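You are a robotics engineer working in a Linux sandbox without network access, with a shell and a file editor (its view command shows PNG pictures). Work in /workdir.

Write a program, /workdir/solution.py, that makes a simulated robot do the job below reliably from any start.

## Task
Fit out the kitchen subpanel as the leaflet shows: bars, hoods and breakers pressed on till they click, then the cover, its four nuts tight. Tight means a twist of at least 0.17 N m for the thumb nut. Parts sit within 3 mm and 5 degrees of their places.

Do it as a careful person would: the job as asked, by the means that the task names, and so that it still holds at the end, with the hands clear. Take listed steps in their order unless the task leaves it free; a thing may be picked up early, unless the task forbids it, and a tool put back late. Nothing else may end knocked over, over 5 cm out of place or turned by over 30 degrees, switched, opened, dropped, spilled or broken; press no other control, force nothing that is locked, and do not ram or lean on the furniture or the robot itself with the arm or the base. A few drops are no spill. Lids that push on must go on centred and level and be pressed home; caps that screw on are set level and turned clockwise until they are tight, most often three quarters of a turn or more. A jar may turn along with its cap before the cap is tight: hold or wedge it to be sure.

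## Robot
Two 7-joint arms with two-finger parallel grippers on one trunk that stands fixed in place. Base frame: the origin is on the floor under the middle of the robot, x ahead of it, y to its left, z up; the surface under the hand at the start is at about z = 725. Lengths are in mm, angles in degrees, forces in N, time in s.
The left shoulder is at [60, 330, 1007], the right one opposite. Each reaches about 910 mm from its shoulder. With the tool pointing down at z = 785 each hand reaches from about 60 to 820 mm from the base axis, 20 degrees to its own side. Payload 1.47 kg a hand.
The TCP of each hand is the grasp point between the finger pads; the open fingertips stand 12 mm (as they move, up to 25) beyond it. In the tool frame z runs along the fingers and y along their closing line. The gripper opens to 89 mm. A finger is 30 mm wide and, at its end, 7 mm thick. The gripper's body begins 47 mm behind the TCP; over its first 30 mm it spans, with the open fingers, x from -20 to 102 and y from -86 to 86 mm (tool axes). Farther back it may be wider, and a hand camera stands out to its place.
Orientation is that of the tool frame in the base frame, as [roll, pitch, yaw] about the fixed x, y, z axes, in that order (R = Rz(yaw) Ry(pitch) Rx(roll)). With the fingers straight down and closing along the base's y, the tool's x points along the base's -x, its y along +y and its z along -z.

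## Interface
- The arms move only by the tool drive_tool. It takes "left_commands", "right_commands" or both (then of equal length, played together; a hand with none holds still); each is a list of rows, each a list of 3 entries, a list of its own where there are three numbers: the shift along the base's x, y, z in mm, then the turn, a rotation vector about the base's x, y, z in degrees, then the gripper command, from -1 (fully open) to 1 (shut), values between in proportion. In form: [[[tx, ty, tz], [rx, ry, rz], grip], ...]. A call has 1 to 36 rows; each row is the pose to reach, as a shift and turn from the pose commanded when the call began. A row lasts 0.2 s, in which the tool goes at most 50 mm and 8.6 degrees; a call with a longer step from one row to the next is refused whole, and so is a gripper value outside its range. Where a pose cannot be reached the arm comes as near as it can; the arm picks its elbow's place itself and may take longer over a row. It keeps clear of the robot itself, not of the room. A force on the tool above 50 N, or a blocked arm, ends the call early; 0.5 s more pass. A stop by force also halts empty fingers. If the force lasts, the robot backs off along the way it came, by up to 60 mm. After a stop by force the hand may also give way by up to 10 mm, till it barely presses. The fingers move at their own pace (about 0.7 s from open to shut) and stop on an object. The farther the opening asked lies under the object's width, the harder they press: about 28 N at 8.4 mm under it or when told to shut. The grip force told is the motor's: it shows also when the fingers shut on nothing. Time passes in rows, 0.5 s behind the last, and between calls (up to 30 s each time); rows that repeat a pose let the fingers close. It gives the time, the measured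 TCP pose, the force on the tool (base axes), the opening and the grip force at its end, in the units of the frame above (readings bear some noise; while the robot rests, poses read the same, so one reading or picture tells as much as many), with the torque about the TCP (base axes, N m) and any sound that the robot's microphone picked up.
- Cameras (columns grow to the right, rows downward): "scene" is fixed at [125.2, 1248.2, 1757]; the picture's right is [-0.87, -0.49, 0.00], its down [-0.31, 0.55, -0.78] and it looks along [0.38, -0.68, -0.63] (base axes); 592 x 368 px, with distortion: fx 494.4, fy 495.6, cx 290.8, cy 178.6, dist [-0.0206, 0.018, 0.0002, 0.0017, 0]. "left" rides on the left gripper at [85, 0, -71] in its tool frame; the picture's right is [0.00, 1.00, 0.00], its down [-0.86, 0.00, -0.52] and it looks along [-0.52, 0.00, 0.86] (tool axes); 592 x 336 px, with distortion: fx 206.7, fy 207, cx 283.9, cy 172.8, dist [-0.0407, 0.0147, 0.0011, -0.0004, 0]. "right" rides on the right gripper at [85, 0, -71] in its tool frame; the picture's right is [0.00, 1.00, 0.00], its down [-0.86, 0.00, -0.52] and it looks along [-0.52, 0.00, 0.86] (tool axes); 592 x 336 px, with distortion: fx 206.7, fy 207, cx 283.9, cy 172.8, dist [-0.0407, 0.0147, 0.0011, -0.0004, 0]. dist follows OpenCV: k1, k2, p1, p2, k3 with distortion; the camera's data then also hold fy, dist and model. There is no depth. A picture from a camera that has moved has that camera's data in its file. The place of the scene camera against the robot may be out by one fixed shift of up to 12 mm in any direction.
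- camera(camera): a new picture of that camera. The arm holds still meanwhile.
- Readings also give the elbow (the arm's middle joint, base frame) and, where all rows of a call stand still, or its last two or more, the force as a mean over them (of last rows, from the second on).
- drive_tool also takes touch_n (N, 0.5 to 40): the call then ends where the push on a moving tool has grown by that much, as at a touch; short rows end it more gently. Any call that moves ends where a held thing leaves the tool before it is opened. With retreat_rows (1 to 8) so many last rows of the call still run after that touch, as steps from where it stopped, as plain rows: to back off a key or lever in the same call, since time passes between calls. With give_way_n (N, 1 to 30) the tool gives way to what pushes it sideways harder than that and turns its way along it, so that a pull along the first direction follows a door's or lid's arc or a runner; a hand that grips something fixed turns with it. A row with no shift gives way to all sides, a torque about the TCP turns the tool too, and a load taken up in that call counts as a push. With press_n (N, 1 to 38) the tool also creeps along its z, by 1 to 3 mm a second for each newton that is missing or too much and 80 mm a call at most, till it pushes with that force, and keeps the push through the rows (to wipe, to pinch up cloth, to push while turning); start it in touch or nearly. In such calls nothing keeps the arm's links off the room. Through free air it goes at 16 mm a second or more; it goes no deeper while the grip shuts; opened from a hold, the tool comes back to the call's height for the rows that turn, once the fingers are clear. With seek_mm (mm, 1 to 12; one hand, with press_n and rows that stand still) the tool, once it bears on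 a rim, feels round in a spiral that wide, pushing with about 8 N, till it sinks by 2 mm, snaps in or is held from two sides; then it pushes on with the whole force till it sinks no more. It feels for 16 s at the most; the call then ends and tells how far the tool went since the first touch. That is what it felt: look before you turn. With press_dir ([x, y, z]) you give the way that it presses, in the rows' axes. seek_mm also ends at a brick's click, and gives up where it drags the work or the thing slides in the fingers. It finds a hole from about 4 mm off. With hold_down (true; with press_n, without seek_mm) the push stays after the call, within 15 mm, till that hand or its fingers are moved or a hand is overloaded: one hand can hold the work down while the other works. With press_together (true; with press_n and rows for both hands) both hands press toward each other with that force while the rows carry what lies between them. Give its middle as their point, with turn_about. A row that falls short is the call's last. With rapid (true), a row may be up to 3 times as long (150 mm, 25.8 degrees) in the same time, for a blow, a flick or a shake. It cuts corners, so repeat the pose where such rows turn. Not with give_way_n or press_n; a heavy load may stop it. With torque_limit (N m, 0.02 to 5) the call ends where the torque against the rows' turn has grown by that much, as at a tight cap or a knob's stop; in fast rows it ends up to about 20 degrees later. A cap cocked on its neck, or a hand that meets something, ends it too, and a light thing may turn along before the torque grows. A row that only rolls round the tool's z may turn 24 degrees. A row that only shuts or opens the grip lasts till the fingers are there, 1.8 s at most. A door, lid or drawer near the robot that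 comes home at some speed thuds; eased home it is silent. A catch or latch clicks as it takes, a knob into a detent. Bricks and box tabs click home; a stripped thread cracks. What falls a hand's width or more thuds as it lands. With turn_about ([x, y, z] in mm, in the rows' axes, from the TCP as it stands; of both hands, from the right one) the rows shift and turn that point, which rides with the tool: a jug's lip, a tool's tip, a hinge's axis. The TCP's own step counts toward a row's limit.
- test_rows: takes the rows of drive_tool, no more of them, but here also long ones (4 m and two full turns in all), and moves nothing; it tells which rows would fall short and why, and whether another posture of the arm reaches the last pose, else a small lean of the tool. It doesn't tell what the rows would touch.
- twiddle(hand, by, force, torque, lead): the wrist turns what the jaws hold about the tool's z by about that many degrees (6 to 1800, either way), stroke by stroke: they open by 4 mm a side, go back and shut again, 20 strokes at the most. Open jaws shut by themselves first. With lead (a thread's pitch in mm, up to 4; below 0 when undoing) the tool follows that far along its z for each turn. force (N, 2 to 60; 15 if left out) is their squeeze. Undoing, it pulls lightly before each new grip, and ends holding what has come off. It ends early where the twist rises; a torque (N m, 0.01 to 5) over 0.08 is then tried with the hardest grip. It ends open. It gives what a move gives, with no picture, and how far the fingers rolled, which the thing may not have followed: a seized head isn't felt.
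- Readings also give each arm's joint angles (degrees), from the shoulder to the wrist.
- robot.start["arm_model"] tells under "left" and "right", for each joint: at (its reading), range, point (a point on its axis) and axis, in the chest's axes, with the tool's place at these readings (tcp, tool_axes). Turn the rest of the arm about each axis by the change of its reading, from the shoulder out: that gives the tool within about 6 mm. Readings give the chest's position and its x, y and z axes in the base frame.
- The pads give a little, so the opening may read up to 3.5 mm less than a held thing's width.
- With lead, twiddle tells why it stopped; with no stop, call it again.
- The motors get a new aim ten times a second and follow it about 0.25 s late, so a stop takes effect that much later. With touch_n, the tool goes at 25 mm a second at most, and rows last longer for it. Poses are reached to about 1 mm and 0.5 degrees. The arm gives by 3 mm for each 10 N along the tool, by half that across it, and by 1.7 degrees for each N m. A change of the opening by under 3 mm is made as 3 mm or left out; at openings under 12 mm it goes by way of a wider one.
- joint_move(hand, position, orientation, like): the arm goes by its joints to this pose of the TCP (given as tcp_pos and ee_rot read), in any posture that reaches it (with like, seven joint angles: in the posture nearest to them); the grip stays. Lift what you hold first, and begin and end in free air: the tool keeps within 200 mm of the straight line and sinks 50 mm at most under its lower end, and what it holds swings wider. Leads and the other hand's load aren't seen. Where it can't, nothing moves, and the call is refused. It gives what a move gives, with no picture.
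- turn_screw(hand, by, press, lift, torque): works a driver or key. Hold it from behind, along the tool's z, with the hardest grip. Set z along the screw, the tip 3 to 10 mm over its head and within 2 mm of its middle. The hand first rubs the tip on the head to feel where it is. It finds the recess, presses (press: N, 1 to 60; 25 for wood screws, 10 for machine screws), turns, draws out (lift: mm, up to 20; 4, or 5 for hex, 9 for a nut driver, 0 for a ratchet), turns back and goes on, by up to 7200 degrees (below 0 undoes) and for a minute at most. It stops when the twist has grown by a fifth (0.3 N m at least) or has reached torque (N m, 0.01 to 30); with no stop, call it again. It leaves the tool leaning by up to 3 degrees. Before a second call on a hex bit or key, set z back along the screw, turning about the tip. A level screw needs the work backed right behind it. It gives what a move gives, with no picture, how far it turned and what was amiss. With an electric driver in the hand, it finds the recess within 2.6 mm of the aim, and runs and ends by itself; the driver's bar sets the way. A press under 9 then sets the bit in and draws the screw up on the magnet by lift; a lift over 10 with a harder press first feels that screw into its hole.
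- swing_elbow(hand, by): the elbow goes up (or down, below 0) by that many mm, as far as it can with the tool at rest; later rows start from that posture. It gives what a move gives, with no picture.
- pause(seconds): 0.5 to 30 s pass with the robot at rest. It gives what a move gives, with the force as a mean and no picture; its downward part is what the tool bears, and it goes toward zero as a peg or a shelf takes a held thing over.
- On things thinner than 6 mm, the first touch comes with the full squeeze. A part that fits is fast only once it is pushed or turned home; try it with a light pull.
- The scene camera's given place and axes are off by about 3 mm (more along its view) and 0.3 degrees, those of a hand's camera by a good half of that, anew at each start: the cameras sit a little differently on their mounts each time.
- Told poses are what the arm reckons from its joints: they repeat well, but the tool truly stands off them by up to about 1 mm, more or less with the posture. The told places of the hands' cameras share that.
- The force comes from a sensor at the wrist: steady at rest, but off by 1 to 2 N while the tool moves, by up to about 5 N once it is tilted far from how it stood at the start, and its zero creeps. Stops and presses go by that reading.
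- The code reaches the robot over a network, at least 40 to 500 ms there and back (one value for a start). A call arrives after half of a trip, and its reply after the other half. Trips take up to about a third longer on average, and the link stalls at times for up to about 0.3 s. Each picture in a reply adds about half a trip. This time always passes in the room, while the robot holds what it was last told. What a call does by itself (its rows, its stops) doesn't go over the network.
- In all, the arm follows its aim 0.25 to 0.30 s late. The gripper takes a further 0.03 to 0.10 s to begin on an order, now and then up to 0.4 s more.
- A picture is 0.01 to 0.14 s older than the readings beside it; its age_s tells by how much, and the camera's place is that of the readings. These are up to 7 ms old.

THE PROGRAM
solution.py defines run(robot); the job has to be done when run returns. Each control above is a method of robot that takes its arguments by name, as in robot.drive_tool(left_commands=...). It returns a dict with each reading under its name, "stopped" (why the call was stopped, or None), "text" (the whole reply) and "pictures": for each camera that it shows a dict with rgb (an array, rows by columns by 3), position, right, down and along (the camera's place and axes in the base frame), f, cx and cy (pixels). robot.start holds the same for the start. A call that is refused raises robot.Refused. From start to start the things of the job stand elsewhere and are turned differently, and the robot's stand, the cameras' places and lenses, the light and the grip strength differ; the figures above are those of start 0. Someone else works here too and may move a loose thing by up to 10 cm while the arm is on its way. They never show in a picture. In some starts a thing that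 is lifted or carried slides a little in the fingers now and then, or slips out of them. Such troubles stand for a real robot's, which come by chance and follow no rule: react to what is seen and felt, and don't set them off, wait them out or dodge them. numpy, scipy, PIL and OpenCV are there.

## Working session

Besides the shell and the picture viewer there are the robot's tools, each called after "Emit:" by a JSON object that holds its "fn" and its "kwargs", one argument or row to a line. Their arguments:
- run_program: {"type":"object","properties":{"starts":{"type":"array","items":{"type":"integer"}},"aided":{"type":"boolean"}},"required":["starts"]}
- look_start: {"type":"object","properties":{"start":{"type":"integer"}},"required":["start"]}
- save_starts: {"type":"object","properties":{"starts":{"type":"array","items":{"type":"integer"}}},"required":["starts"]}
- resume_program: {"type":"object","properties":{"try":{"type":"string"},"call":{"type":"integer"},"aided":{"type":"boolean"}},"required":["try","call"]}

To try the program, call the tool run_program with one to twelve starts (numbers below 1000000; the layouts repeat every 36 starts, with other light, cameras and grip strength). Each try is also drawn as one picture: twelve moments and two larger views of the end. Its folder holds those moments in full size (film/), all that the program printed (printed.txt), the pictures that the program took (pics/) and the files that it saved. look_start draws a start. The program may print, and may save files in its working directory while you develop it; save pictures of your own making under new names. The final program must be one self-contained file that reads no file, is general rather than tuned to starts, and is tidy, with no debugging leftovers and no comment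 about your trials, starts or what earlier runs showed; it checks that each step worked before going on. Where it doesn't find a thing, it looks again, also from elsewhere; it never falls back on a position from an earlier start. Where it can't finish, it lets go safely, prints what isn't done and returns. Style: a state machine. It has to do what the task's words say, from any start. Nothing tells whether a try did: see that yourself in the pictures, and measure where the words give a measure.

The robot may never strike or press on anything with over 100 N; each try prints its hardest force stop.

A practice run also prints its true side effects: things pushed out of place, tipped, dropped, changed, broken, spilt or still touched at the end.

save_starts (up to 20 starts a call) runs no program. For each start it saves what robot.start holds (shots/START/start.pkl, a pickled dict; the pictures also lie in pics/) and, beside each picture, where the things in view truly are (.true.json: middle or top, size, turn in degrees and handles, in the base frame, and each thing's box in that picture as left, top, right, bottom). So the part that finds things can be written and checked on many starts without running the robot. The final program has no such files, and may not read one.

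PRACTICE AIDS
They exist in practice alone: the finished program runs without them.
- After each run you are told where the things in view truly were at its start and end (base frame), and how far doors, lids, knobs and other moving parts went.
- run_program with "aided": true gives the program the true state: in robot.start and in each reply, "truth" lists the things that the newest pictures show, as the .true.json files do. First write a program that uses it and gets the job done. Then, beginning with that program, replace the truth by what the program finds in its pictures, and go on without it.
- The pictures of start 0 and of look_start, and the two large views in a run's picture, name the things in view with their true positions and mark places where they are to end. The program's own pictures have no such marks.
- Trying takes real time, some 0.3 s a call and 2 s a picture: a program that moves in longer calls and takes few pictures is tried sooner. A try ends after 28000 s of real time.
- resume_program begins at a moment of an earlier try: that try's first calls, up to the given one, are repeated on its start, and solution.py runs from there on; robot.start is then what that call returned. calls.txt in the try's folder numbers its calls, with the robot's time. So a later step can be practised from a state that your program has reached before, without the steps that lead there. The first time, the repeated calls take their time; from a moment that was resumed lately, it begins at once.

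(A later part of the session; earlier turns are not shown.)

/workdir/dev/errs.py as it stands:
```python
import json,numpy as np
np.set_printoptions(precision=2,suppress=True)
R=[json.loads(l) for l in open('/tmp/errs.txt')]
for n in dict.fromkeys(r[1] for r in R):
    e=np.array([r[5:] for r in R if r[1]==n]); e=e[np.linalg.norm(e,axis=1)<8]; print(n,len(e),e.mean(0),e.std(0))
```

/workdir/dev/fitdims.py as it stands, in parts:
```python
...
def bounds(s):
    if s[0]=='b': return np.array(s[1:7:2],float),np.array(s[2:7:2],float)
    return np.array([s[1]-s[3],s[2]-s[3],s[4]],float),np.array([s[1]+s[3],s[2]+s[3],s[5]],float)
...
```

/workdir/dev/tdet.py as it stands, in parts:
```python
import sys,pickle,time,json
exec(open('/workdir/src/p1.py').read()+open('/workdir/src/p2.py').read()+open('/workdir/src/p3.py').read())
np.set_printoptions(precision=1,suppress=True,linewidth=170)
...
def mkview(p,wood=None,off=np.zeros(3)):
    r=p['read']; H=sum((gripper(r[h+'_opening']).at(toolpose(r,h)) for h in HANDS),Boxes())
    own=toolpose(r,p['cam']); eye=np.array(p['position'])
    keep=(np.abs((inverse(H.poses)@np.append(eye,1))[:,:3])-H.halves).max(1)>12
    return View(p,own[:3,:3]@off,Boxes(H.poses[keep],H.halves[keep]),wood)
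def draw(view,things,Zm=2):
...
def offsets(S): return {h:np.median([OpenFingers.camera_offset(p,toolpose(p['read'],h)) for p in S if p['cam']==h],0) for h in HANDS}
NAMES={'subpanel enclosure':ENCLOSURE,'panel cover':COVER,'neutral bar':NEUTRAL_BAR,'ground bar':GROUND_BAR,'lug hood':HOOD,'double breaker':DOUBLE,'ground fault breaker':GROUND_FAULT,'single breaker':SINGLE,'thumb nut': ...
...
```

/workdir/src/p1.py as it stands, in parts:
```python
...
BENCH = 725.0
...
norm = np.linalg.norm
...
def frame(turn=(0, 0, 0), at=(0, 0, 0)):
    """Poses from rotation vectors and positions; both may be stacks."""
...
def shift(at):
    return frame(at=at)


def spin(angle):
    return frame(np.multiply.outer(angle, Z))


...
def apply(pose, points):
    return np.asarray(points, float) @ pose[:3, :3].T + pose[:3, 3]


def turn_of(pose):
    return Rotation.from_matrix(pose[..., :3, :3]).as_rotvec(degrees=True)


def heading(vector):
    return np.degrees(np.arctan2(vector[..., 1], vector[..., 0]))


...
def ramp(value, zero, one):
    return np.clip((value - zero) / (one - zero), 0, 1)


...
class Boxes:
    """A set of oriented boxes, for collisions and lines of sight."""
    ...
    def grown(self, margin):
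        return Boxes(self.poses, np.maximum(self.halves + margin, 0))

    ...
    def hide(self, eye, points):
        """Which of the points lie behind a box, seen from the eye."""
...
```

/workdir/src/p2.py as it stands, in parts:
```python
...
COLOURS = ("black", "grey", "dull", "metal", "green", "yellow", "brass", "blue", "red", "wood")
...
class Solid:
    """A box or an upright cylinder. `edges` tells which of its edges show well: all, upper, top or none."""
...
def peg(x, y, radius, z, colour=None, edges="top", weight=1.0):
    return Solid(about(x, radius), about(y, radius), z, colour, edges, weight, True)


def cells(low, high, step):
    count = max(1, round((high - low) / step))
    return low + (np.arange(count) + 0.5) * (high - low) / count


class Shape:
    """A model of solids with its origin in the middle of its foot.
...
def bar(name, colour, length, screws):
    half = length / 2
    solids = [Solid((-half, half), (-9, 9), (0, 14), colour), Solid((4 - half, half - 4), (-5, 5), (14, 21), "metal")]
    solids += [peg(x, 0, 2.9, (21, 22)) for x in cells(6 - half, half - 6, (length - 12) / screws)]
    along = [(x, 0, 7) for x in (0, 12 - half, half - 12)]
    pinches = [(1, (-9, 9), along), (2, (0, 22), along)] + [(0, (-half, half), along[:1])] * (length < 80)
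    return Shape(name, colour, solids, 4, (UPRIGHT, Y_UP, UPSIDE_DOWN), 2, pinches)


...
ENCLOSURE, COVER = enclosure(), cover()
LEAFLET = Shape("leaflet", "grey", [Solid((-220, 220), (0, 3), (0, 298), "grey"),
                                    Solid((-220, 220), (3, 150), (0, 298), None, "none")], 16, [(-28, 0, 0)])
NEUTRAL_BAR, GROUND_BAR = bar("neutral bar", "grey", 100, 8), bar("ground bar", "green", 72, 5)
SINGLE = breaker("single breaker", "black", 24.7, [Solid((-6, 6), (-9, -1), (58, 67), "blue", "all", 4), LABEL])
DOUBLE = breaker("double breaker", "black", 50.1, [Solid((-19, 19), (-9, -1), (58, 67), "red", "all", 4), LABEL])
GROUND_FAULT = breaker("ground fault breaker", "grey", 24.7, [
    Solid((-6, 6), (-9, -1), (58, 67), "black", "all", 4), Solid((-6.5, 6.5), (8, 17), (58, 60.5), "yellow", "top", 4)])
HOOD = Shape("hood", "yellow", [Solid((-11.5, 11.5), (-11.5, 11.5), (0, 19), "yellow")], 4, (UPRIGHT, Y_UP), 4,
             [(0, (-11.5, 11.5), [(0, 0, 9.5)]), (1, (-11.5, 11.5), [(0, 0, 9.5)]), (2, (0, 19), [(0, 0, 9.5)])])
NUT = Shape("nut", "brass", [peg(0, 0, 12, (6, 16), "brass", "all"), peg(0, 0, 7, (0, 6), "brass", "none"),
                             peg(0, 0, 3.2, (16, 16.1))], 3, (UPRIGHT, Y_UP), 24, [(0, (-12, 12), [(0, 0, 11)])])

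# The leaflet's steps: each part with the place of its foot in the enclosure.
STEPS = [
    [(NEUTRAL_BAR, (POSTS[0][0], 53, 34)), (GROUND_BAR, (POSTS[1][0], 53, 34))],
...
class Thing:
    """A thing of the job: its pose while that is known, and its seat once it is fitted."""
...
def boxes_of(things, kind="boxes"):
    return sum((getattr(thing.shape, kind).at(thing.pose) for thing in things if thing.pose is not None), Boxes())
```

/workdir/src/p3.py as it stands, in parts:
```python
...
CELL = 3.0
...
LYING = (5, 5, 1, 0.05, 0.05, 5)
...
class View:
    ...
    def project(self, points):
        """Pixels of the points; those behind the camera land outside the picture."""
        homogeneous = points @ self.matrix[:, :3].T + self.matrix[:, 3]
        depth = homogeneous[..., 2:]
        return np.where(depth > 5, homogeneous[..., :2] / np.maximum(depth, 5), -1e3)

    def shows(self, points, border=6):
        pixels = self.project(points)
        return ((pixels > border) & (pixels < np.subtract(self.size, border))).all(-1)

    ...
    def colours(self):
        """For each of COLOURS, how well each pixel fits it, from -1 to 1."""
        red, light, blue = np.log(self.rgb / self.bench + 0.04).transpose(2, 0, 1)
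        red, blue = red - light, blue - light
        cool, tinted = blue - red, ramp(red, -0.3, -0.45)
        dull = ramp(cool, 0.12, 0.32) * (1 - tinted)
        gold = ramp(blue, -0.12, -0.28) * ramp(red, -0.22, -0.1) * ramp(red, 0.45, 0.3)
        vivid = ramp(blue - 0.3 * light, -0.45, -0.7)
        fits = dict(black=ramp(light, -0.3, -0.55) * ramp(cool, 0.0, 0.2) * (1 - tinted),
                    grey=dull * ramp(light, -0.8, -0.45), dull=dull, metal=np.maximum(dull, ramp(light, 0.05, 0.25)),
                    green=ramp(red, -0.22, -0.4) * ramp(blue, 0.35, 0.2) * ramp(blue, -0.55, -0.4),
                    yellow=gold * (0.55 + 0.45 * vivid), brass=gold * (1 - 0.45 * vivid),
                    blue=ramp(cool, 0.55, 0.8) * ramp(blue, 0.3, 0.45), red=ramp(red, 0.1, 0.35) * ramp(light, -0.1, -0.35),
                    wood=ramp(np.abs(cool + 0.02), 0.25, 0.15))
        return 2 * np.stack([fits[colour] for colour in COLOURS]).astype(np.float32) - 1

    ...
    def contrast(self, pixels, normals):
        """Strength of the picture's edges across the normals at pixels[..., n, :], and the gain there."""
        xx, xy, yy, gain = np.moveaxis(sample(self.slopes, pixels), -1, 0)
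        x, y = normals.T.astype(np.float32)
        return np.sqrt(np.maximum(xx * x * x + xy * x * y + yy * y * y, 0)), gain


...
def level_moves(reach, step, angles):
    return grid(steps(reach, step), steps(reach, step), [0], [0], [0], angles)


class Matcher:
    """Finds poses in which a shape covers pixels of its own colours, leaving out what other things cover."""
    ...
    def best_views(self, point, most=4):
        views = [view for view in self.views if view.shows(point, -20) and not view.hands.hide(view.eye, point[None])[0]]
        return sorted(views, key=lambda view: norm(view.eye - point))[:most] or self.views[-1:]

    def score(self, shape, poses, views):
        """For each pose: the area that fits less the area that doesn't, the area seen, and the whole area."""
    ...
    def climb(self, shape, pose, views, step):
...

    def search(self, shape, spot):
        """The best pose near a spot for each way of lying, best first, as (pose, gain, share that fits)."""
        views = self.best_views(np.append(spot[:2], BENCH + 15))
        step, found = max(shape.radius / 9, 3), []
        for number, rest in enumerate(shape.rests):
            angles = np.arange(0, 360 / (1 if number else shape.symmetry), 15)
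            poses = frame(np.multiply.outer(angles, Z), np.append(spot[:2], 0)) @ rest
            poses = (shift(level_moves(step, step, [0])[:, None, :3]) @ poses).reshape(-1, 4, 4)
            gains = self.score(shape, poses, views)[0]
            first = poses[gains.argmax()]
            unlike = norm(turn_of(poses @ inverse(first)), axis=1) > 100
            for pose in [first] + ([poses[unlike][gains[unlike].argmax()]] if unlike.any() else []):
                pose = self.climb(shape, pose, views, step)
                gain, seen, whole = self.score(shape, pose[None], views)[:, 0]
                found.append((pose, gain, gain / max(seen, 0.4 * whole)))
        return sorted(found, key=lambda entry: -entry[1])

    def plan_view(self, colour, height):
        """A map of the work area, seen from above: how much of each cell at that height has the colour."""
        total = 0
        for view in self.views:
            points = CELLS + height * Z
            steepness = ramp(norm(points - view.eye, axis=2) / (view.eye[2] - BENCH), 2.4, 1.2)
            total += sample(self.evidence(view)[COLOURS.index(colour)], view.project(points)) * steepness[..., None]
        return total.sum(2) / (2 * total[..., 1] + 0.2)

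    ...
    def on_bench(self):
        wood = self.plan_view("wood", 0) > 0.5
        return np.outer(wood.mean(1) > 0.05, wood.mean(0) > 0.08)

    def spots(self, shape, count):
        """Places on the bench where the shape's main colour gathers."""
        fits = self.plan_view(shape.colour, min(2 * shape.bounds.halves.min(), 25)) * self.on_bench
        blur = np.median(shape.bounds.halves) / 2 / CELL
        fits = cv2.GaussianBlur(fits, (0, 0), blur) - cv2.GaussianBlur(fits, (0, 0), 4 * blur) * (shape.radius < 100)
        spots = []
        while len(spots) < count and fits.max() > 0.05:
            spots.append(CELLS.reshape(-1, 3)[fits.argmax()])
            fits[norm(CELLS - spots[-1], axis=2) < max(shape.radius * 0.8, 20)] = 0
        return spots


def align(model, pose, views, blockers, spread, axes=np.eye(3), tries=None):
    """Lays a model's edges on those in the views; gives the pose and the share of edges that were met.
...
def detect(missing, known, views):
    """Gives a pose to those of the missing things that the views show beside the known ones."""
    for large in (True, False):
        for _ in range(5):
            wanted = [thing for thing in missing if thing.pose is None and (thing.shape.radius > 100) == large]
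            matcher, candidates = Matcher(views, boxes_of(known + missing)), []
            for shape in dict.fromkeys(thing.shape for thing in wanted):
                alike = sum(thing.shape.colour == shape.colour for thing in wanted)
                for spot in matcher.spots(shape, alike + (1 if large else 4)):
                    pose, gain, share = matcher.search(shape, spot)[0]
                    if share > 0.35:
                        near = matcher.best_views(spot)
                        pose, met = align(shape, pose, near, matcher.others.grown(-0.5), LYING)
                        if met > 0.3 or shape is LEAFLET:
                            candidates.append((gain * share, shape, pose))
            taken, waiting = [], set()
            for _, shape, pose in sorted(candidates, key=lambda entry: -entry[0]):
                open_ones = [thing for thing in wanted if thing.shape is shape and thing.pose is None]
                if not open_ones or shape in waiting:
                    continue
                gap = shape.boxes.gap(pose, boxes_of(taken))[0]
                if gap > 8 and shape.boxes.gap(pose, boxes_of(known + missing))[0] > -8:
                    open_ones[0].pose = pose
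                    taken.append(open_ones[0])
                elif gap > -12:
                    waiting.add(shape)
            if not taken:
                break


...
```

View /workdir/v/a.png

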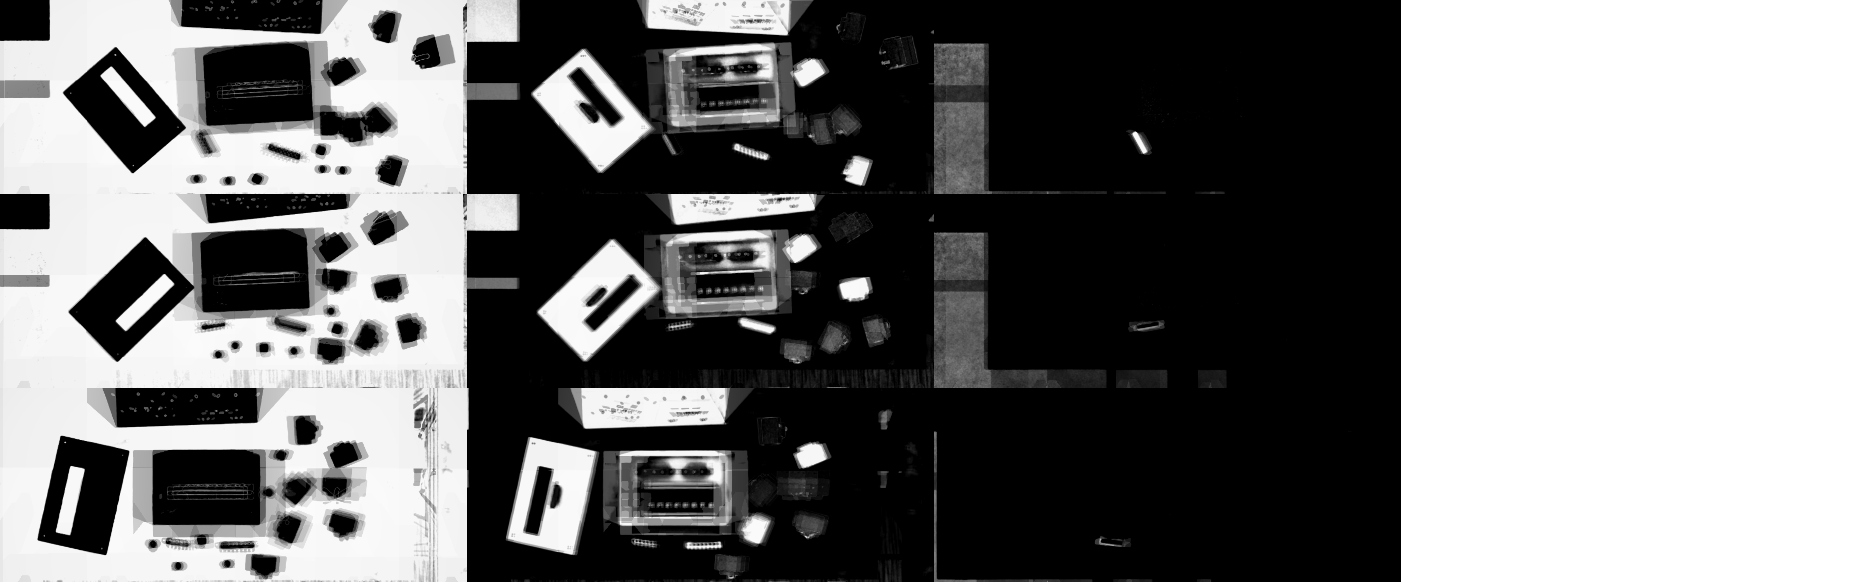

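```bash
cd /workdir; python3 - <<'E'
s=open('src/p3.py').read()
s=s.replace("wood=ramp(np.abs(cool + 0.02), 0.25, 0.15))","wood=ramp(np.abs(cool + 0.02), 0.25, 0.15) * ramp(red, -0.2, -0.12))")
s=s.replace("""    for large in (True, False):
        for _ in range(5):
            wanted = [thing for thing in missing if thing.pose is None and (thing.shape.radius > 100) == large]
""","""    for group in ([ENCLOSURE], [LEAFLET], [COVER], PARTS):
        for _ in range(5):
            wanted = [thing for thing in missing if thing.pose is None and thing.shape in group]
""")
s=s.replace("alike + (1 if large else 4)","alike + 3").replace("candidates.append((gain * share, shape, pose))","candidates.append((gain * share * met, shape, pose))")
s=s.replace("wood.mean(0) > 0.08)","wood.mean(0) > 0.1)")
open('src/p3.py','w').write(s)
s=open('src/p2.py').read()
s=s.replace("\n# The leaflet's steps","PARTS = NEUTRAL_BAR, GROUND_BAR, HOOD, DOUBLE, GROUND_FAULT, SINGLE, NUT\n\n# The leaflet's steps")
open('src/p2.py','w').write(s)
E
cat > dev/alldet.sh <<'E'
rm -f /tmp/errs.txt; export OMP_NUM_THREADS=1 OPENBLAS_NUM_THREADS=1; (python3 dev/tdet.py 0 1 2 3 4 5 > /tmp/a.txt 2>&1 &  python3 dev/tdet.py 6 7 8 9 10 11 > /tmp/b.txt 2>&1; wait); cat /tmp/a.txt /tmp/b.txt | sed -E 's/\| (sin|hoo|nut|dou) [0-9.]+\/[0-9]+\/[0-9]+ ?//g'
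E
bash dev/alldet.sh
cat > /tmp/t.py <<'E'
exec(open('/workdir/dev/tdet.py').read().split("if __name__")[0])
from scipy.optimize import minimize
for s in (0,1,3,8):
    S=pickle.load(open(f'/workdir/runs/010_start{s}/shots.pkl','rb')); off=offsets(S[:10]); V=[mkview(p,None,off[p['cam']]) for p in S[:11]]
    P=dict(pickle.load(open(f'/tmp/det{s}.pkl','rb')))['leaflet']
    def pts(x):
        T=shift([x[0],x[1],BENCH+x[6]])@spin(x[2])@frame((-x[3],0,0)); w,h=x[4]/2,x[5]; t=np.linspace(.03,.97,40)[:,None]
        C=np.array([[-w,0,0],[w,0,0],[w,0,h],[-w,0,h],[-w,0,0]]); return np.concatenate([apply(T,a+(b-a)*t) for a,b in zip(C,C[1:])]),np.concatenate([np.tile(T[:3,:3]@(b-a)/norm(b-a),(40,1)) for a,b in zip(C,C[1:])])
    def f(x,sg):
        Q,D=pts(x); tot=0
        for v in V:
            k=v.shows(Q); k[k]=~v.hands.hide(v.eye,Q[k]) if k.any() else k[k]
            if not k.any(): continue
            al=v.project(Q[k]+D[k])-v.project(Q[k]); n=al[:,::-1]*(1,-1)/norm(al,axis=1)[:,None]; o=np.linspace(-2,2,9)
            c=np.multiply(*v.contrast(v.project(Q[k])+o[:,None,None]*sg*n,n)); tot+=(np.minimum(c,25)*np.exp(-o[:,None]**2/2)).sum()
        return -tot
    x=np.array([P[0,3],P[1,3],heading(P[:3,0]),28,440,298,0])
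    for sg in (5,2,.7): x=minimize(f,x,args=(sg,),method='Powell').x
    print(s,x)
    v=V[10]; im=v.rgb[...,::-1].astype(np.uint8).copy()
    for q in v.project(pts(x)[0]): cv2.circle(im,tuple(q.round().astype(int)),1,(0,255,0),-1)
    cv2.imwrite(f'/tmp/l{s}.png',im)
cv2.imwrite('/workdir/v/a.png',np.vstack([np.hstack([cv2.imread(f'/tmp/l{s}.png') for s in r]) for r in ((0,1),(3,8))]))
E
python3 /tmp/t.py
```

```text
0 9.1s enc 1.1/9/6 | leaflet [928.7 187.3 857.2] 0.85 0.38 | neu 4.2!!!/8/5 | MISSING ground bar | gro 0.6/8/8 | gro 1.6/8/7 | cov 1.9/10/9 
1 8.3s enc 0.4/9/6 | leaflet [939.3 403.9 856.2] 0.76 0.67 | neu 2.8/8/4 | gro 2.8/9/8 | gro 2.6/8/6 | gro 2.8/7/5 | cov 3.2/9/8 
2 8.0s enc 0.6/9/6 | leaflet [930.1 167.1 857.5] 0.82 0.31 | neu 0.4/9/6 | gro 1.1/8/7 | gro 1.1/9/8 | gro 1.6/8/7 | cov 1.5/10/9 
3 8.6s enc 0.9/9/7 | leaflet [927.6 176.2 859.1] 0.86 0.83 | neu 0.5/9/7 | gro 1.4/8/7 | gro 0.8/8/8 | gro 1.1/8/7 | cov 1.2/10/9 
4 8.3s enc 0.8/9/7 | leaflet [941.4 134.  858.8] 0.85 0.81 | neu 0.7/4/6 | gro 1.1/8/7 | gro 1.7/8/7 | gro 0.8/7/8 | cov 1.4/9/9 
5 8.4s enc 0.1/9/6 | leaflet [928.5 168.3 858. ] 0.87 0.76 | neu 1029.2!!!/10/3 | gro 1.1/8/6 | gro 1.8/8/7 | gro 2.1/9/6 | cov 1.1/10/9 
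6 8.7s enc 0.5/9/7 | leaflet [924.9 248.5 857.5] 0.88 0.75 | neu 0.7/9/6 | gro 1.3/7/7 | gro 1.0/9/7 | gro 0.8/8/8 | cov 2.1/10/9 
7 9.2s enc 0.8/9/7 | leaflet [930.2 347.2 856.9] 0.88 0.39 | neu 2.0/9/8 | gro 1.9/8/8 | gro 2.8/7/7 | gro 2.4/9/7 | cov 0.4/9/9 
8 7.8s enc 0.4/9/7 | leaflet [933.8 200.7 856.3] 0.90 0.77 | neu 1.0/9/6 | gro 0.9/7/7 | gro 0.8/8/7 | gro 1.3/8/6 | cov 1.3/10/9 
9 8.2s enc 1.0/9/6 | leaflet [961.8  62.5 857. ] 0.82 0.33 | neu 2.1/8/5 | MISSING ground bar | gro 1.3/8/7 | gro 1.7/8/7 | cov 1.6/10/8 
10 7.5s enc 0.4/9/5 | leaflet [920.7 178.4 857.5] 0.90 0.72 | neu 1099.5!!!/9/3 | gro 1.0/8/8 | gro 1.8/9/6 | gro 1.3/8/7 | cov 1.4/10/9 
11 7.9s enc 1.0/9/6 | leaflet [920.7 311.3 857.6] 0.89 0.77 | neu 0.3/4/6 | MISSING ground bar | gro 0.1/8/7 | gro 0.3/8/7 | cov 1.9/10/9 
0 [862.2 205.  -98.5  29.4 424.5 298.1   1.3]
1 [875.9 410.2 -95.8  35.6 434.6 298.4   0. ]
3 [857.  165.1 -82.4  29.5 437.5 278.    2.4]
8 [860.4 203.8 -88.4  30.  421.7 301.4   4. ]
```

View /workdir/v/a.png

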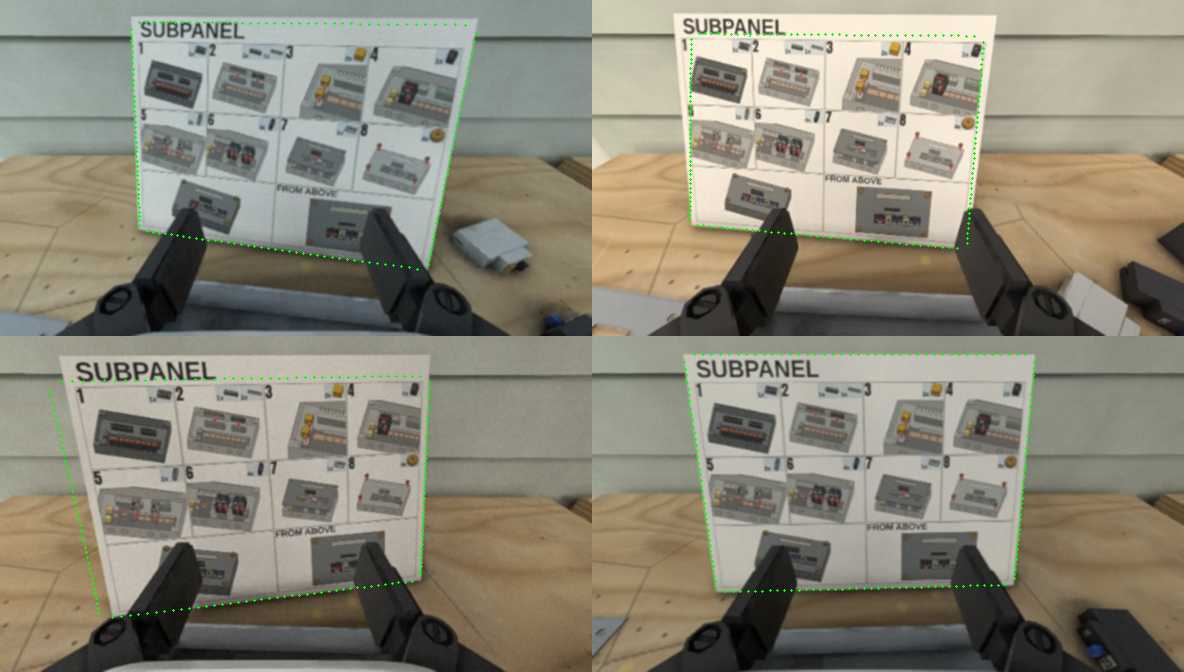

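```bash
cd /workdir; python3 - <<'E'
s=open('src/p2.py').read()
old=s[s.index("LEAFLET = "):s.index("NEUTRAL_BAR, GROUND_BAR =")]
s=s.replace(old,'''LEAFLET = Shape("leaflet", "grey", [Solid((-211, 211), (0, 3), (0, 302), "grey"),
                                    Solid((-211, 211), (3, 150), (0, 302), None, "none")], 16, [(-30, 0, 0)])
''')
open('src/p2.py','w').write(s)
E
cat > /tmp/t.py <<'E'
exec(open('/workdir/dev/tdet.py').read().split("if __name__")[0])
out=[]
for s,name in ((0,'ground bar'),(9,'ground bar'),(11,'ground bar'),(0,'neutral bar'),(5,'neutral bar'),(10,'neutral bar'),(11,'neutral bar')):
    S=pickle.load(open(f'/workdir/runs/010_start{s}/shots.pkl','rb'))[:10]; off=offsets(S); V=[mkview(p,None,off[p['cam']]) for p in S]
    x=[t for p in S for t in p['truth'] if t['name']==name][0]; sh=NAMES[name]
    m=Matcher(V,Boxes()); r=m.search(sh,np.array(x['centre'])); vs=m.best_views(np.array(x['centre']))
    print(s,name,x['centre'],x['tilt'],'det',apply(dict(pickle.load(open(f'/tmp/det{s}.pkl','rb')))['neutral bar'],NEUTRAL_BAR.middle),[int(norm((p-x['centre'])[:2])) for p in m.spots(sh,5)])
    for P,g,sr in r[:3]:
        Q,met=align(sh,P,vs,Boxes(),LYING); print('   ',P[:3,2],round(g),round(sr,2),round(met,2),apply(Q,sh.middle)-x['centre'])
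    row=[]
    for v in vs[:2]:
        c=v.project(np.array(x['centre'])).astype(int); cut=lambda im,Z:np.pad(im,((200,200),(200,200),(0,0)))[200+(c[1]-25)*Z:200+(c[1]+25)*Z,200+(c[0]-45)*Z:200+(c[0]+45)*Z]
        row+=[cut(draw(v,[],4),4),cut(draw(v,[Thing(sh,r[0][0])],4),4),cv2.resize(cut((np.dstack([v.colours[COLOURS.index(k)] for k in ('metal','green','grey')])*127+127).astype(np.uint8),1),None,fx=4,fy=4)]
    out.append(np.hstack(row))
cv2.imwrite('/workdir/v/a.png',np.vstack(out))
E
python3 /tmp/t.py
```

```text
0 ground bar [504.0, 284.0, 736.0] 0 det [487.5  92.2 737.3] [478, 548, 39, 546, 552]
    [0. 0. 1.] 465 0.37 0.5 [ 0.1  1.7 -0.2]
    [-0.  0. -1.] -440 -0.34 0.5 [ 1.3  1.9 -3.8]
    [-1.   0.1  0. ] -451 -0.32 0.35 [ 4.2  5.1 -2. ]
9 ground bar [566.0, 238.0, 736.0] 0 det [563.1   9.  735.9] [504, 38, 20, 516, 556]
    [0. 0. 1.] 419 0.3 0.44 [-0.2  0.1 -0.2]
    [1.  0.2 0. ] -288 -0.18 0.42 [-9.  -1.9  0. ]
    [0. 0. 1.] -466 -0.32 0.21 [23.6 10.5 -0.3]
11 ground bar [497.0, 346.0, 736.0] 0 det [489.2 168.2 736. ] [621, 549, 533, 37, 541]
    [0. 0. 1.] 61 0.04 0.57 [-0.   1.3  0.1]
    [ 1.  -0.1  0. ] -535 -0.36 0.33 [-8.   1.4 -2.4]
    [ 0. -0. -1.] -714 -0.51 0.37 [-0.5  2.7 -0.6]
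0 neutral bar [486.0, 90.0, 734.0] 90 det [487.5  92.2 737.3] [39, 34, 338, 817, 373]
    [ 1.  -0.3  0. ] 1712 0.85 0.42 [1.6 1.1 1.8]
    [ 0. -0. -1.] 1606 0.86 0.43 [ 3.   0.9 -1. ]
    [-1.   0.3  0. ] 1600 0.79 0.68 [ 1.1  1.  -0.2]
5 neutral bar [433.0, -89.0, 734.0] 90 det [887.8 834.2 735.5] [40, 36, 513, 1001, 444]
    [0.8 0.6 0. ] 1976 0.91 0.37 [ 1.5 -0.1  0.1]
    [-0.8 -0.6  0. ] 1938 0.93 0.71 [ 0.6 -0.1  0.5]
    [ 0.  0. -1.] 1793 0.92 0.54 [ 2.   0.8 -1.4]
10 neutral bar [481.0, -181.0, 734.0] 90 det [889.7 839.8 734.1] [40, 38, 544, 508, 548]
    [ 0.2 -1.   0. ] 1423 0.89 0.43 [ 1.4 -2.8  0.1]
    [-0.1  1.   0. ] 1361 0.89 0.77 [ 0.7 -1.4  0.4]
    [ 0. -0. -1.] 1350 0.95 0.44 [ 1.1 -3.3 -0.8]
11 neutral bar [489.0, 168.0, 736.0] 0 det [489.2 168.2 736. ] [794, 824, 317, 340, 441]
    [0. 0. 1.] 809 0.44 0.57 [ 0.2  0.2 -0. ]
    [1. 0. 0.] 730 0.36 0.43 [ 1.4  0.2 -2.1]
    [ 0.  0. -1.] 670 0.37 0.38 [-2.   0.4  1.9]
```

View /workdir/v/a.png

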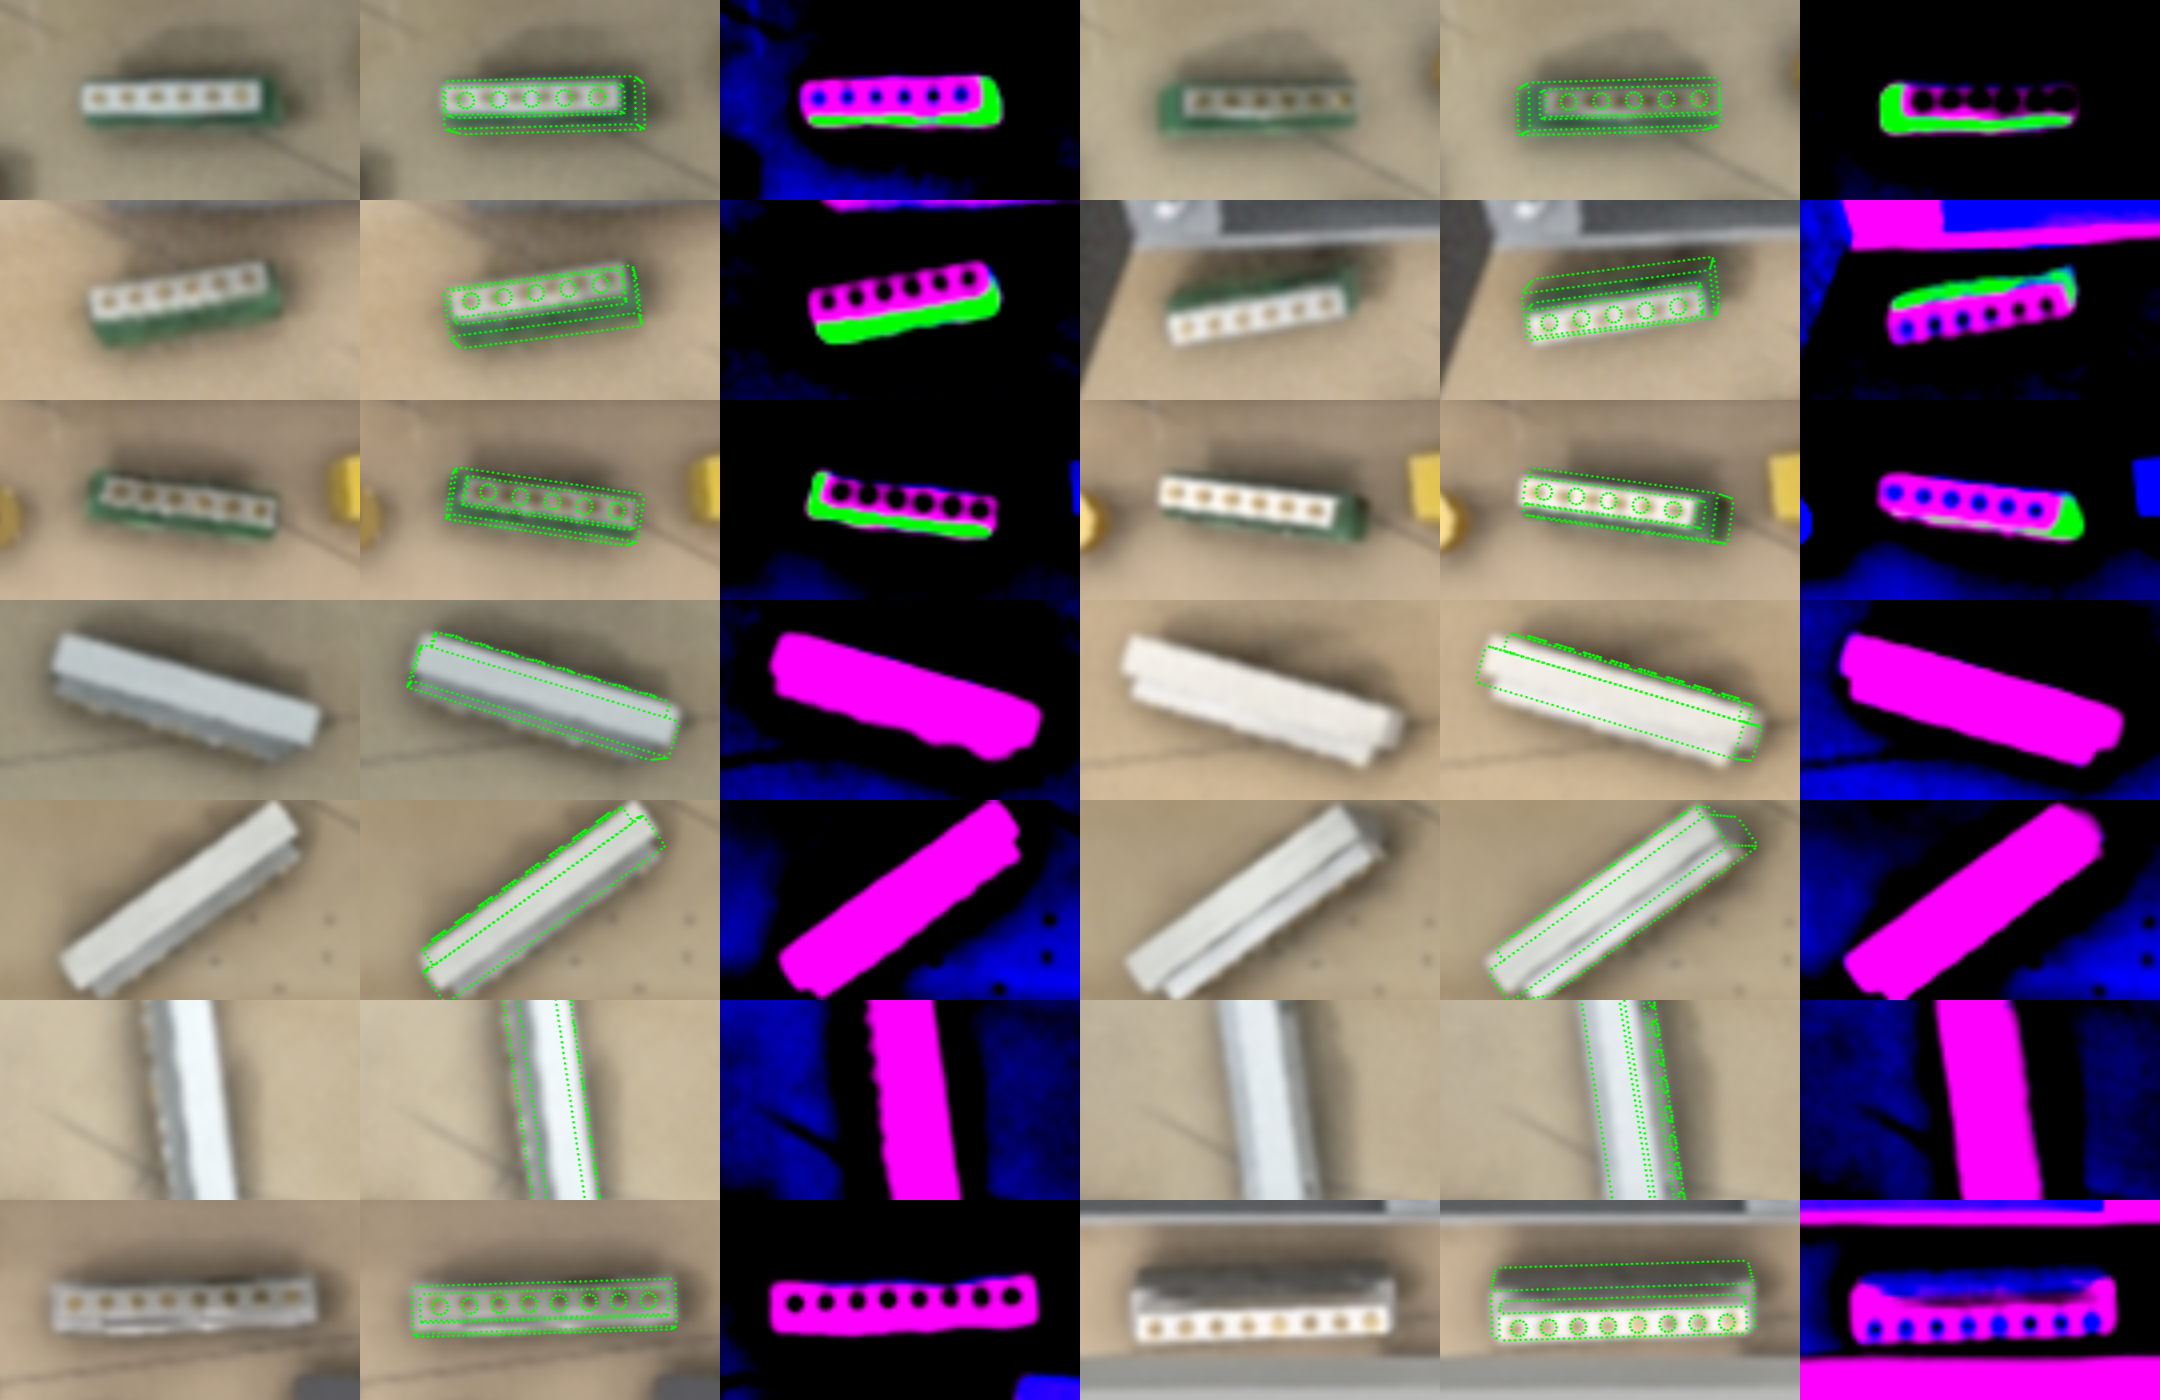

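```bash
cd /workdir; python3 - <<'E'
s=open('src/p2.py').read()
s=s.replace('"green", 72, 5)','"green", 72, 6)')
s=s.replace("""    solids += [peg(x, 0, 2.9, (21, 22)) for x in cells(6 - half, half - 6, (length - 12) / screws)]
""","""    solids += [peg(x, 0, 2.9, (21, 22)) for x in cells(5 - half, half - 5, (length - 10) / screws)]
    solids += [Solid((6 - half, half - 6), (-4, 4), (21, 21.3), None, "none")]
""")
open('src/p2.py','w').write(s)
s=open('src/p3.py').read()
s=s.replace("green=ramp(red, -0.22, -0.4) * ramp(blue, 0.35, 0.2) * ramp(blue, -0.55, -0.4),","green=ramp(red, -0.14, -0.3) * ramp(blue + 0.3 * red, 0.2, 0.05) * ramp(blue - red / 2, -0.12, 0.0),")
old=s[s.index("    def search("):s.index("    def plan_view(")]
new='''    def guesses(self, shape, spot, views):
        """For each way of lying, the poses near a spot that fit the colours best."""
        step = max(shape.radius / 9, 3)
        for number, rest in enumerate(shape.rests):
            angles = np.arange(0, 360 / (1 if number else shape.symmetry), 15)
            poses = frame(np.multiply.outer(angles, Z), np.append(spot[:2], 0)) @ rest
            poses = (shift(level_moves(step, step, [0])[:, None, :3]) @ poses).reshape(-1, 4, 4)
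            gains = self.score(shape, poses, views)[0]
            first = poses[gains.argmax()]
            unlike = norm(turn_of(poses @ inverse(first)), axis=1) > 100
            yield self.climb(shape, first, views, step)
            if unlike.any():
                yield self.climb(shape, poses[unlike][gains[unlike].argmax()], views, step)

    def recognise(self, shape, spot):
        """The pose near a spot that fits colours and edges best, with its merit; (0, None) if none does."""
        views = self.best_views(np.append(spot[:2], BENCH + 15))
        poses = np.array(list(self.guesses(shape, spot, views)))
        gain, seen, whole = self.score(shape, poses, views)
        share, best = gain / np.maximum(seen, 0.4 * whole), (0, None)
        for k in np.flatnonzero((share > 0.25) & (gain > 0.8 * gain.max())):
            pose, met = align(shape, poses[k], views, self.others.grown(-0.5), LYING)
            merit = gain[k] * share[k] * np.sqrt(met)
            if merit > best[0] and (met > 0.4 or shape is LEAFLET):
                best = merit, pose
        return best

'''
s=s.replace(old,new)
old=s[s.index("                for spot in matcher.spots(shape, alike + 3):"):s.index("            taken, waiting")]
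new='''                found = [matcher.recognise(shape, spot) for spot in matcher.spots(shape, alike + 3)]
                candidates += [(merit, shape, pose) for merit, pose in found if merit]
'''
s=s.replace(old,new)
open('src/p3.py','w').write(s)
E
bash dev/alldet.sh
```

```text
0 8.7s enc 1.1/9/6 | leaflet [936.7 182.  855.6] 0.88 0.83 | neu 1.5/8/7 | gro 1.3/5/6 | gro 0.6/8/8 | gro 1.6/8/7 | cov 1.9/10/9 
1 8.4s enc 0.4/9/6 | leaflet [951.1 394.7 855.9] 0.92 0.93 | neu 2.0/8/7 | gro 2.8/9/8 | gro 2.5/8/6 | gro 2.8/7/5 | cov 3.2/9/8 
2 7.9s enc 0.6/9/6 | leaflet [930.7 176.8 855.5] 0.87 0.81 | neu 0.4/9/6 | gro 1.1/8/7 | gro 1.1/9/8 | gro 1.6/8/7 | cov 1.5/10/9 
3 9.3s enc 0.9/9/7 | leaflet [933.7 167.9 859.1] 0.90 0.95 | neu 0.5/9/7 | gro 1.3/8/7 | gro 0.8/8/8 | gro 1.1/8/7 | cov 1.2/10/9 
4 9.6s enc 0.8/9/7 | leaflet [946.3 124.7 858.2] 0.91 0.84 | neu 0.7/4/7 | gro 1.0/8/7 | gro 1.7/8/7 | gro 0.8/7/8 | cov 1.4/9/9 
5 9.3s enc 0.1/9/6 | leaflet [933.2 177.3 858.3] 0.92 0.78 | neu 0.9/9/7 | gro 1.3/9/7 | gro 1.8/8/7 | gro 2.1/9/6 | cov 1.1/10/9 
6 8.7s enc 0.5/9/7 | leaflet [929.9 257.8 858.3] 0.93 0.84 | neu 0.7/9/6 | gro 1.3/9/7 | gro 1.0/9/7 | gro 0.8/8/8 | cov 2.1/10/9 
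7 9.2s enc 0.8/9/7 | leaflet [935.1 337.9 855.3] 0.91 0.45 | neu 2.1/9/8 | gro 1.9/9/8 | gro 2.8/7/7 | gro 2.4/9/7 | cov 0.4/9/9 
8 7.7s enc 0.4/9/7 | leaflet [937.8 204.9 858.8] 0.93 0.87 | neu 1.0/9/6 | gro 0.9/9/7 | gro 0.8/8/7 | gro 1.3/8/6 | cov 1.3/10/9 
9 8.3s enc 0.9/9/6 | leaflet [974.7  23.7 855.6] 0.81 0.70 | neu 2.1/8/5 | gro 0.3/4/5 | gro 1.3/8/7 | gro 1.7/8/7 | cov 1.6/10/8 
10 8.3s enc 0.4/9/5 | leaflet [926.  192.2 855.3] 0.93 0.72 | neu 1.6/9/8 | gro 1.0/8/8 | gro 1.8/9/6 | gro 1.3/8/7 | cov 1.4/10/9 
11 9.2s enc 1.0/9/6 | leaflet [925.1 320.6 858.4] 0.91 0.89 | MISSING neutral bar | MISSING ground bar | gro 0.1/8/7 | gro 0.3/8/7 | cov 1.9/10/9 
```

```bash
cd /workdir; cat > /tmp/t.py <<'E'
exec(open('/workdir/dev/tdet.py').read().split("if __name__")[0])
for s,name in ((0,'ground bar'),(9,'ground bar'),(11,'ground bar'),(4,'neutral bar'),(11,'neutral bar')):
    S=pickle.load(open(f'/workdir/runs/010_start{s}/shots.pkl','rb'))[:10]; off=offsets(S); V=[mkview(p,None,off[p['cam']]) for p in S]
    x=[t for p in S for t in p['truth'] if t['name']==name][0]; sh=NAMES[name]
    SH={q.name:q for q in (*PARTS,ENCLOSURE,COVER,LEAFLET)}
    m=Matcher(V,boxes_of([Thing(SH[n],P) for n,P in pickle.load(open(f'/tmp/det{s}.pkl','rb')) if n!=name])); vs=m.best_views(np.array(x['centre']))
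    sp=m.spots(sh,4); print(s,name,[int(norm((p-x['centre'])[:2])) for p in sp])
    sp=min(sp,key=lambda p:norm(p-x['centre']))
    for P in m.guesses(sh,sp,vs):
        g,seen,wh=m.score(sh,P[None],vs)[:,0]
        Q,met=align(sh,P,vs,Boxes(),LYING); print('   ',P[:3,2],round(g),round(g/seen,2),round(met,2),apply(Q,sh.middle)-x['centre'])
E
python3 /tmp/t.py
```

```text
0 ground bar [39, 36, 14, 632]
    [0. 0. 1.] 388 0.45 0.62 [ 0.2  1.2 -0. ]
    [0. 0. 1.] -332 -0.5 0.2 [ 22.7 -19.2  -0.4]
    [-1.   0.1  0. ] -333 -0.24 0.37 [ 3.   0.4 -2.3]
    [1. 0. 0.] -370 -0.27 0.25 [-7.9  2.  -1.4]
    [ 0.  0. -1.] -243 -0.19 0.5 [ 1.3  1.9 -3.9]
    [-0. -0. -1.] -231 -0.18 0.5 [ 1.3  1.9 -3.9]
9 ground bar [35, 22, 49, 10]
    [0. 0. 1.] 501 0.53 0.53 [-0.1  0.2 -0.2]
    [0. 0. 1.] -162 -0.27 0.25 [ 25.6 -12.7  -1.2]
    [1.  0.2 0. ] -146 -0.09 0.42 [-8.9 -2.  -0.1]
    [ 0.1 -1.   0. ] -345 -0.48 0.2 [ 33.  -12.9  -1.7]
    [-0.  0. -1.] -318 -0.47 0.22 [ 34.9 -26.1  -0.9]
    [ 0. -0. -1.] -321 -0.47 0.26 [ 33.9 -20.9  -0.5]
11 ground bar [34, 7, 38, 627]
    [0. 0. 1.] 97 0.1 0.68 [-0.1  0.9  0.1]
    [ 1.  -0.1  0. ] -351 -0.24 0.37 [-8.3  1.1 -2.2]
    [-1.   0.2  0. ] -600 -0.41 0.56 [-6.1  0.8 -2.6]
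    [-0.  0. -1.] -481 -0.34 0.38 [-1.9  3.6  0.8]
    [ 0. -0. -1.] -479 -0.34 0.38 [-1.9  3.6  0.8]
4 neutral bar [39, 43, 774, 793]
    [0. 0. 1.] 478 0.45 0.66 [-0.5  0.3  0.3]
    [ 1.  -0.3  0. ] 668 0.38 0.36 [ 0.9 -0.5 -2.6]
    [-0.9  0.3  0. ] 489 0.27 0.38 [-2.7  0.3 -1.1]
    [ 0. -0. -1.] 524 0.32 0.49 [-1.6  0.3 -2.6]
    [-0.  0. -1.] 515 0.31 0.49 [-1.6  0.3 -2.6]
11 neutral bar [794, 824, 846, 40]
    [0. 0. 1.] 467 0.37 0.62 [ 0.2  0.3 -0.2]
    [1. 0. 0.] 717 0.37 0.39 [ 1.2  0.2 -1.8]
    [-1. -0.  0.] 436 0.22 0.39 [ 0.2 -0.1 -1.4]
    [ 0.  0. -1.] 679 0.38 0.37 [-2.2  0.3  1.8]
    [-0. -0. -1.] 666 0.37 0.37 [-2.2  0.3  1.8]
```

```bash
cd /workdir; python3 - <<'E'
s=open('src/p3.py').read()
old=s[s.index("        share, best = gain / np"):s.index("    def plan_view(")]
new='''        share, best = gain / np.maximum(seen, 0.4 * whole), (0, None)
        promise = np.sqrt(whole) * (share + 0.3)
        for k in np.flatnonzero((share > 0) & (promise > 0.65 * promise.max())):
            pose, met = align(shape, poses[k], views, self.others.grown(-0.5), LYING)
            if promise[k] * met > best[0] and (met > 0.4 or shape is LEAFLET):
                best = promise[k] * met, pose
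        return best

'''
s=s.replace(old,new).replace("blur = np.median(shape.bounds.halves) / 2 / CELL","blur = shape.radius / 3 / CELL").replace("fits.max() > 0.05","fits.max() > 0.02")
s=s.replace("""        wood = self.plan_view("wood", 0) > 0.5
        return np.outer(wood.mean(1) > 0.05, wood.mean(0) > 0.1)""","""        return (self.plan_view("wood", 0) > 0.5).mean(0) > 0.1""")
open('src/p3.py','w').write(s)
E
bash dev/alldet.sh; grep -c '!!!' /tmp/a.txt /tmp/b.txt; python3 dev/errs.py
```

```text
0 11.3s enc 1.1/9/6 | leaflet [937.6 192.8 857.1] 0.91 0.93 | neu 1.5/8/7 | gro 1.3/5/6 | gro 0.6/8/8 | gro 1.6/8/7 | cov 1.9/10/9 
1 10.6s enc 0.4/9/6 | leaflet [951.  394.7 856.1] 0.91 0.92 | neu 2.0/8/7 | gro 2.8/9/8 | gro 2.6/8/6 | gro 2.8/7/5 | cov 3.2/9/8 
2 10.0s enc 0.6/9/6 | leaflet [930.7 176.8 855.6] 0.87 0.81 | neu 2.4/9/7 | gro 1.1/8/7 | gro 1.1/9/8 | gro 1.6/8/7 | cov 1.5/10/9 
3 10.7s enc 0.9/9/7 | leaflet [933.7 167.9 859.1] 0.90 0.95 | neu 0.5/9/7 | gro 1.3/8/7 | gro 0.8/8/8 | gro 1.1/8/7 | cov 1.2/10/9 
4 9.3s enc 0.8/9/7 | leaflet [946.4 124.8 858. ] 0.90 0.83 | neu 0.7/5/7 | gro 1.0/8/7 | gro 0.8/7/8 | gro 1.7/8/7 | cov 1.4/9/9 
5 9.9s enc 0.1/9/6 | leaflet [933.  177.5 858.8] 0.92 0.81 | neu 0.9/9/7 | gro 1.3/9/7 | gro 1.8/8/7 | gro 2.1/9/6 | cov 1.1/10/9 
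6 11.5s enc 0.5/9/7 | leaflet [931.1 263.8 855.2] 0.92 0.77 | neu 0.7/9/6 | gro 1.3/9/7 | gro 0.8/8/8 | gro 1.0/9/7 | cov 2.1/10/9 
7 12.2s enc 0.8/9/7 | leaflet [938.4 338.6 855.5] 0.91 0.40 | neu 2.1/9/8 | gro 1.8/9/8 | gro 2.4/9/7 | gro 2.8/7/7 | cov 0.4/9/9 
8 10.3s enc 0.4/9/7 | leaflet [937.5 205.1 859.2] 0.92 0.87 | neu 1.1/9/6 | gro 0.9/9/7 | gro 0.8/8/7 | gro 1.3/8/6 | cov 1.3/10/9 
9 9.2s enc 1.0/9/6 | leaflet [971.   57.7 855.5] 0.90 0.79 | neu 2.3/8/5 | gro 0.3/4/5 | gro 1.3/8/7 | gro 1.7/8/7 | cov 1.7/10/9 
10 8.3s enc 0.4/9/5 | leaflet [925.9 192.1 855.4] 0.93 0.72 | neu 1.6/9/8 | gro 1.0/8/8 | gro 1.8/9/6 | gro 1.3/8/7 | cov 1.4/10/9 
11 9.3s enc 1.0/9/6 | leaflet [925.1 320.6 858.4] 0.91 0.89 | neu 0.4/4/6 | gro 0.9/1/7 | gro 0.1/8/7 | gro 0.3/8/7 | cov 1.9/10/9 
/tmp/a.txt:0
/tmp/b.txt:0
enclosure 12 [0.03 0.35 0.  ] [0.5  0.41 0.  ]
neutral bar 12 [0.12 0.51 0.44] [0.67 0.95 0.71]
ground bar 12 [-0.12  0.81 -0.04] [0.58 0.8  0.53]
hood 24 [0.11 0.83 0.2 ] [0.55 0.75 0.48]
double breaker 12 [0.12 0.36 0.  ] [0.54 0.84 0.84]
ground fault breaker 24 [0.06 0.72 0.61] [0.78 0.54 0.86]
single breaker 48 [-0.    0.49  0.49] [0.41 0.89 0.64]
cover 12 [0.12 1.03 1.  ] [0.32 0.69 0.53]
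nut 36 [-0.07  0.98 -0.33] [0.54 0.91 0.65]
```

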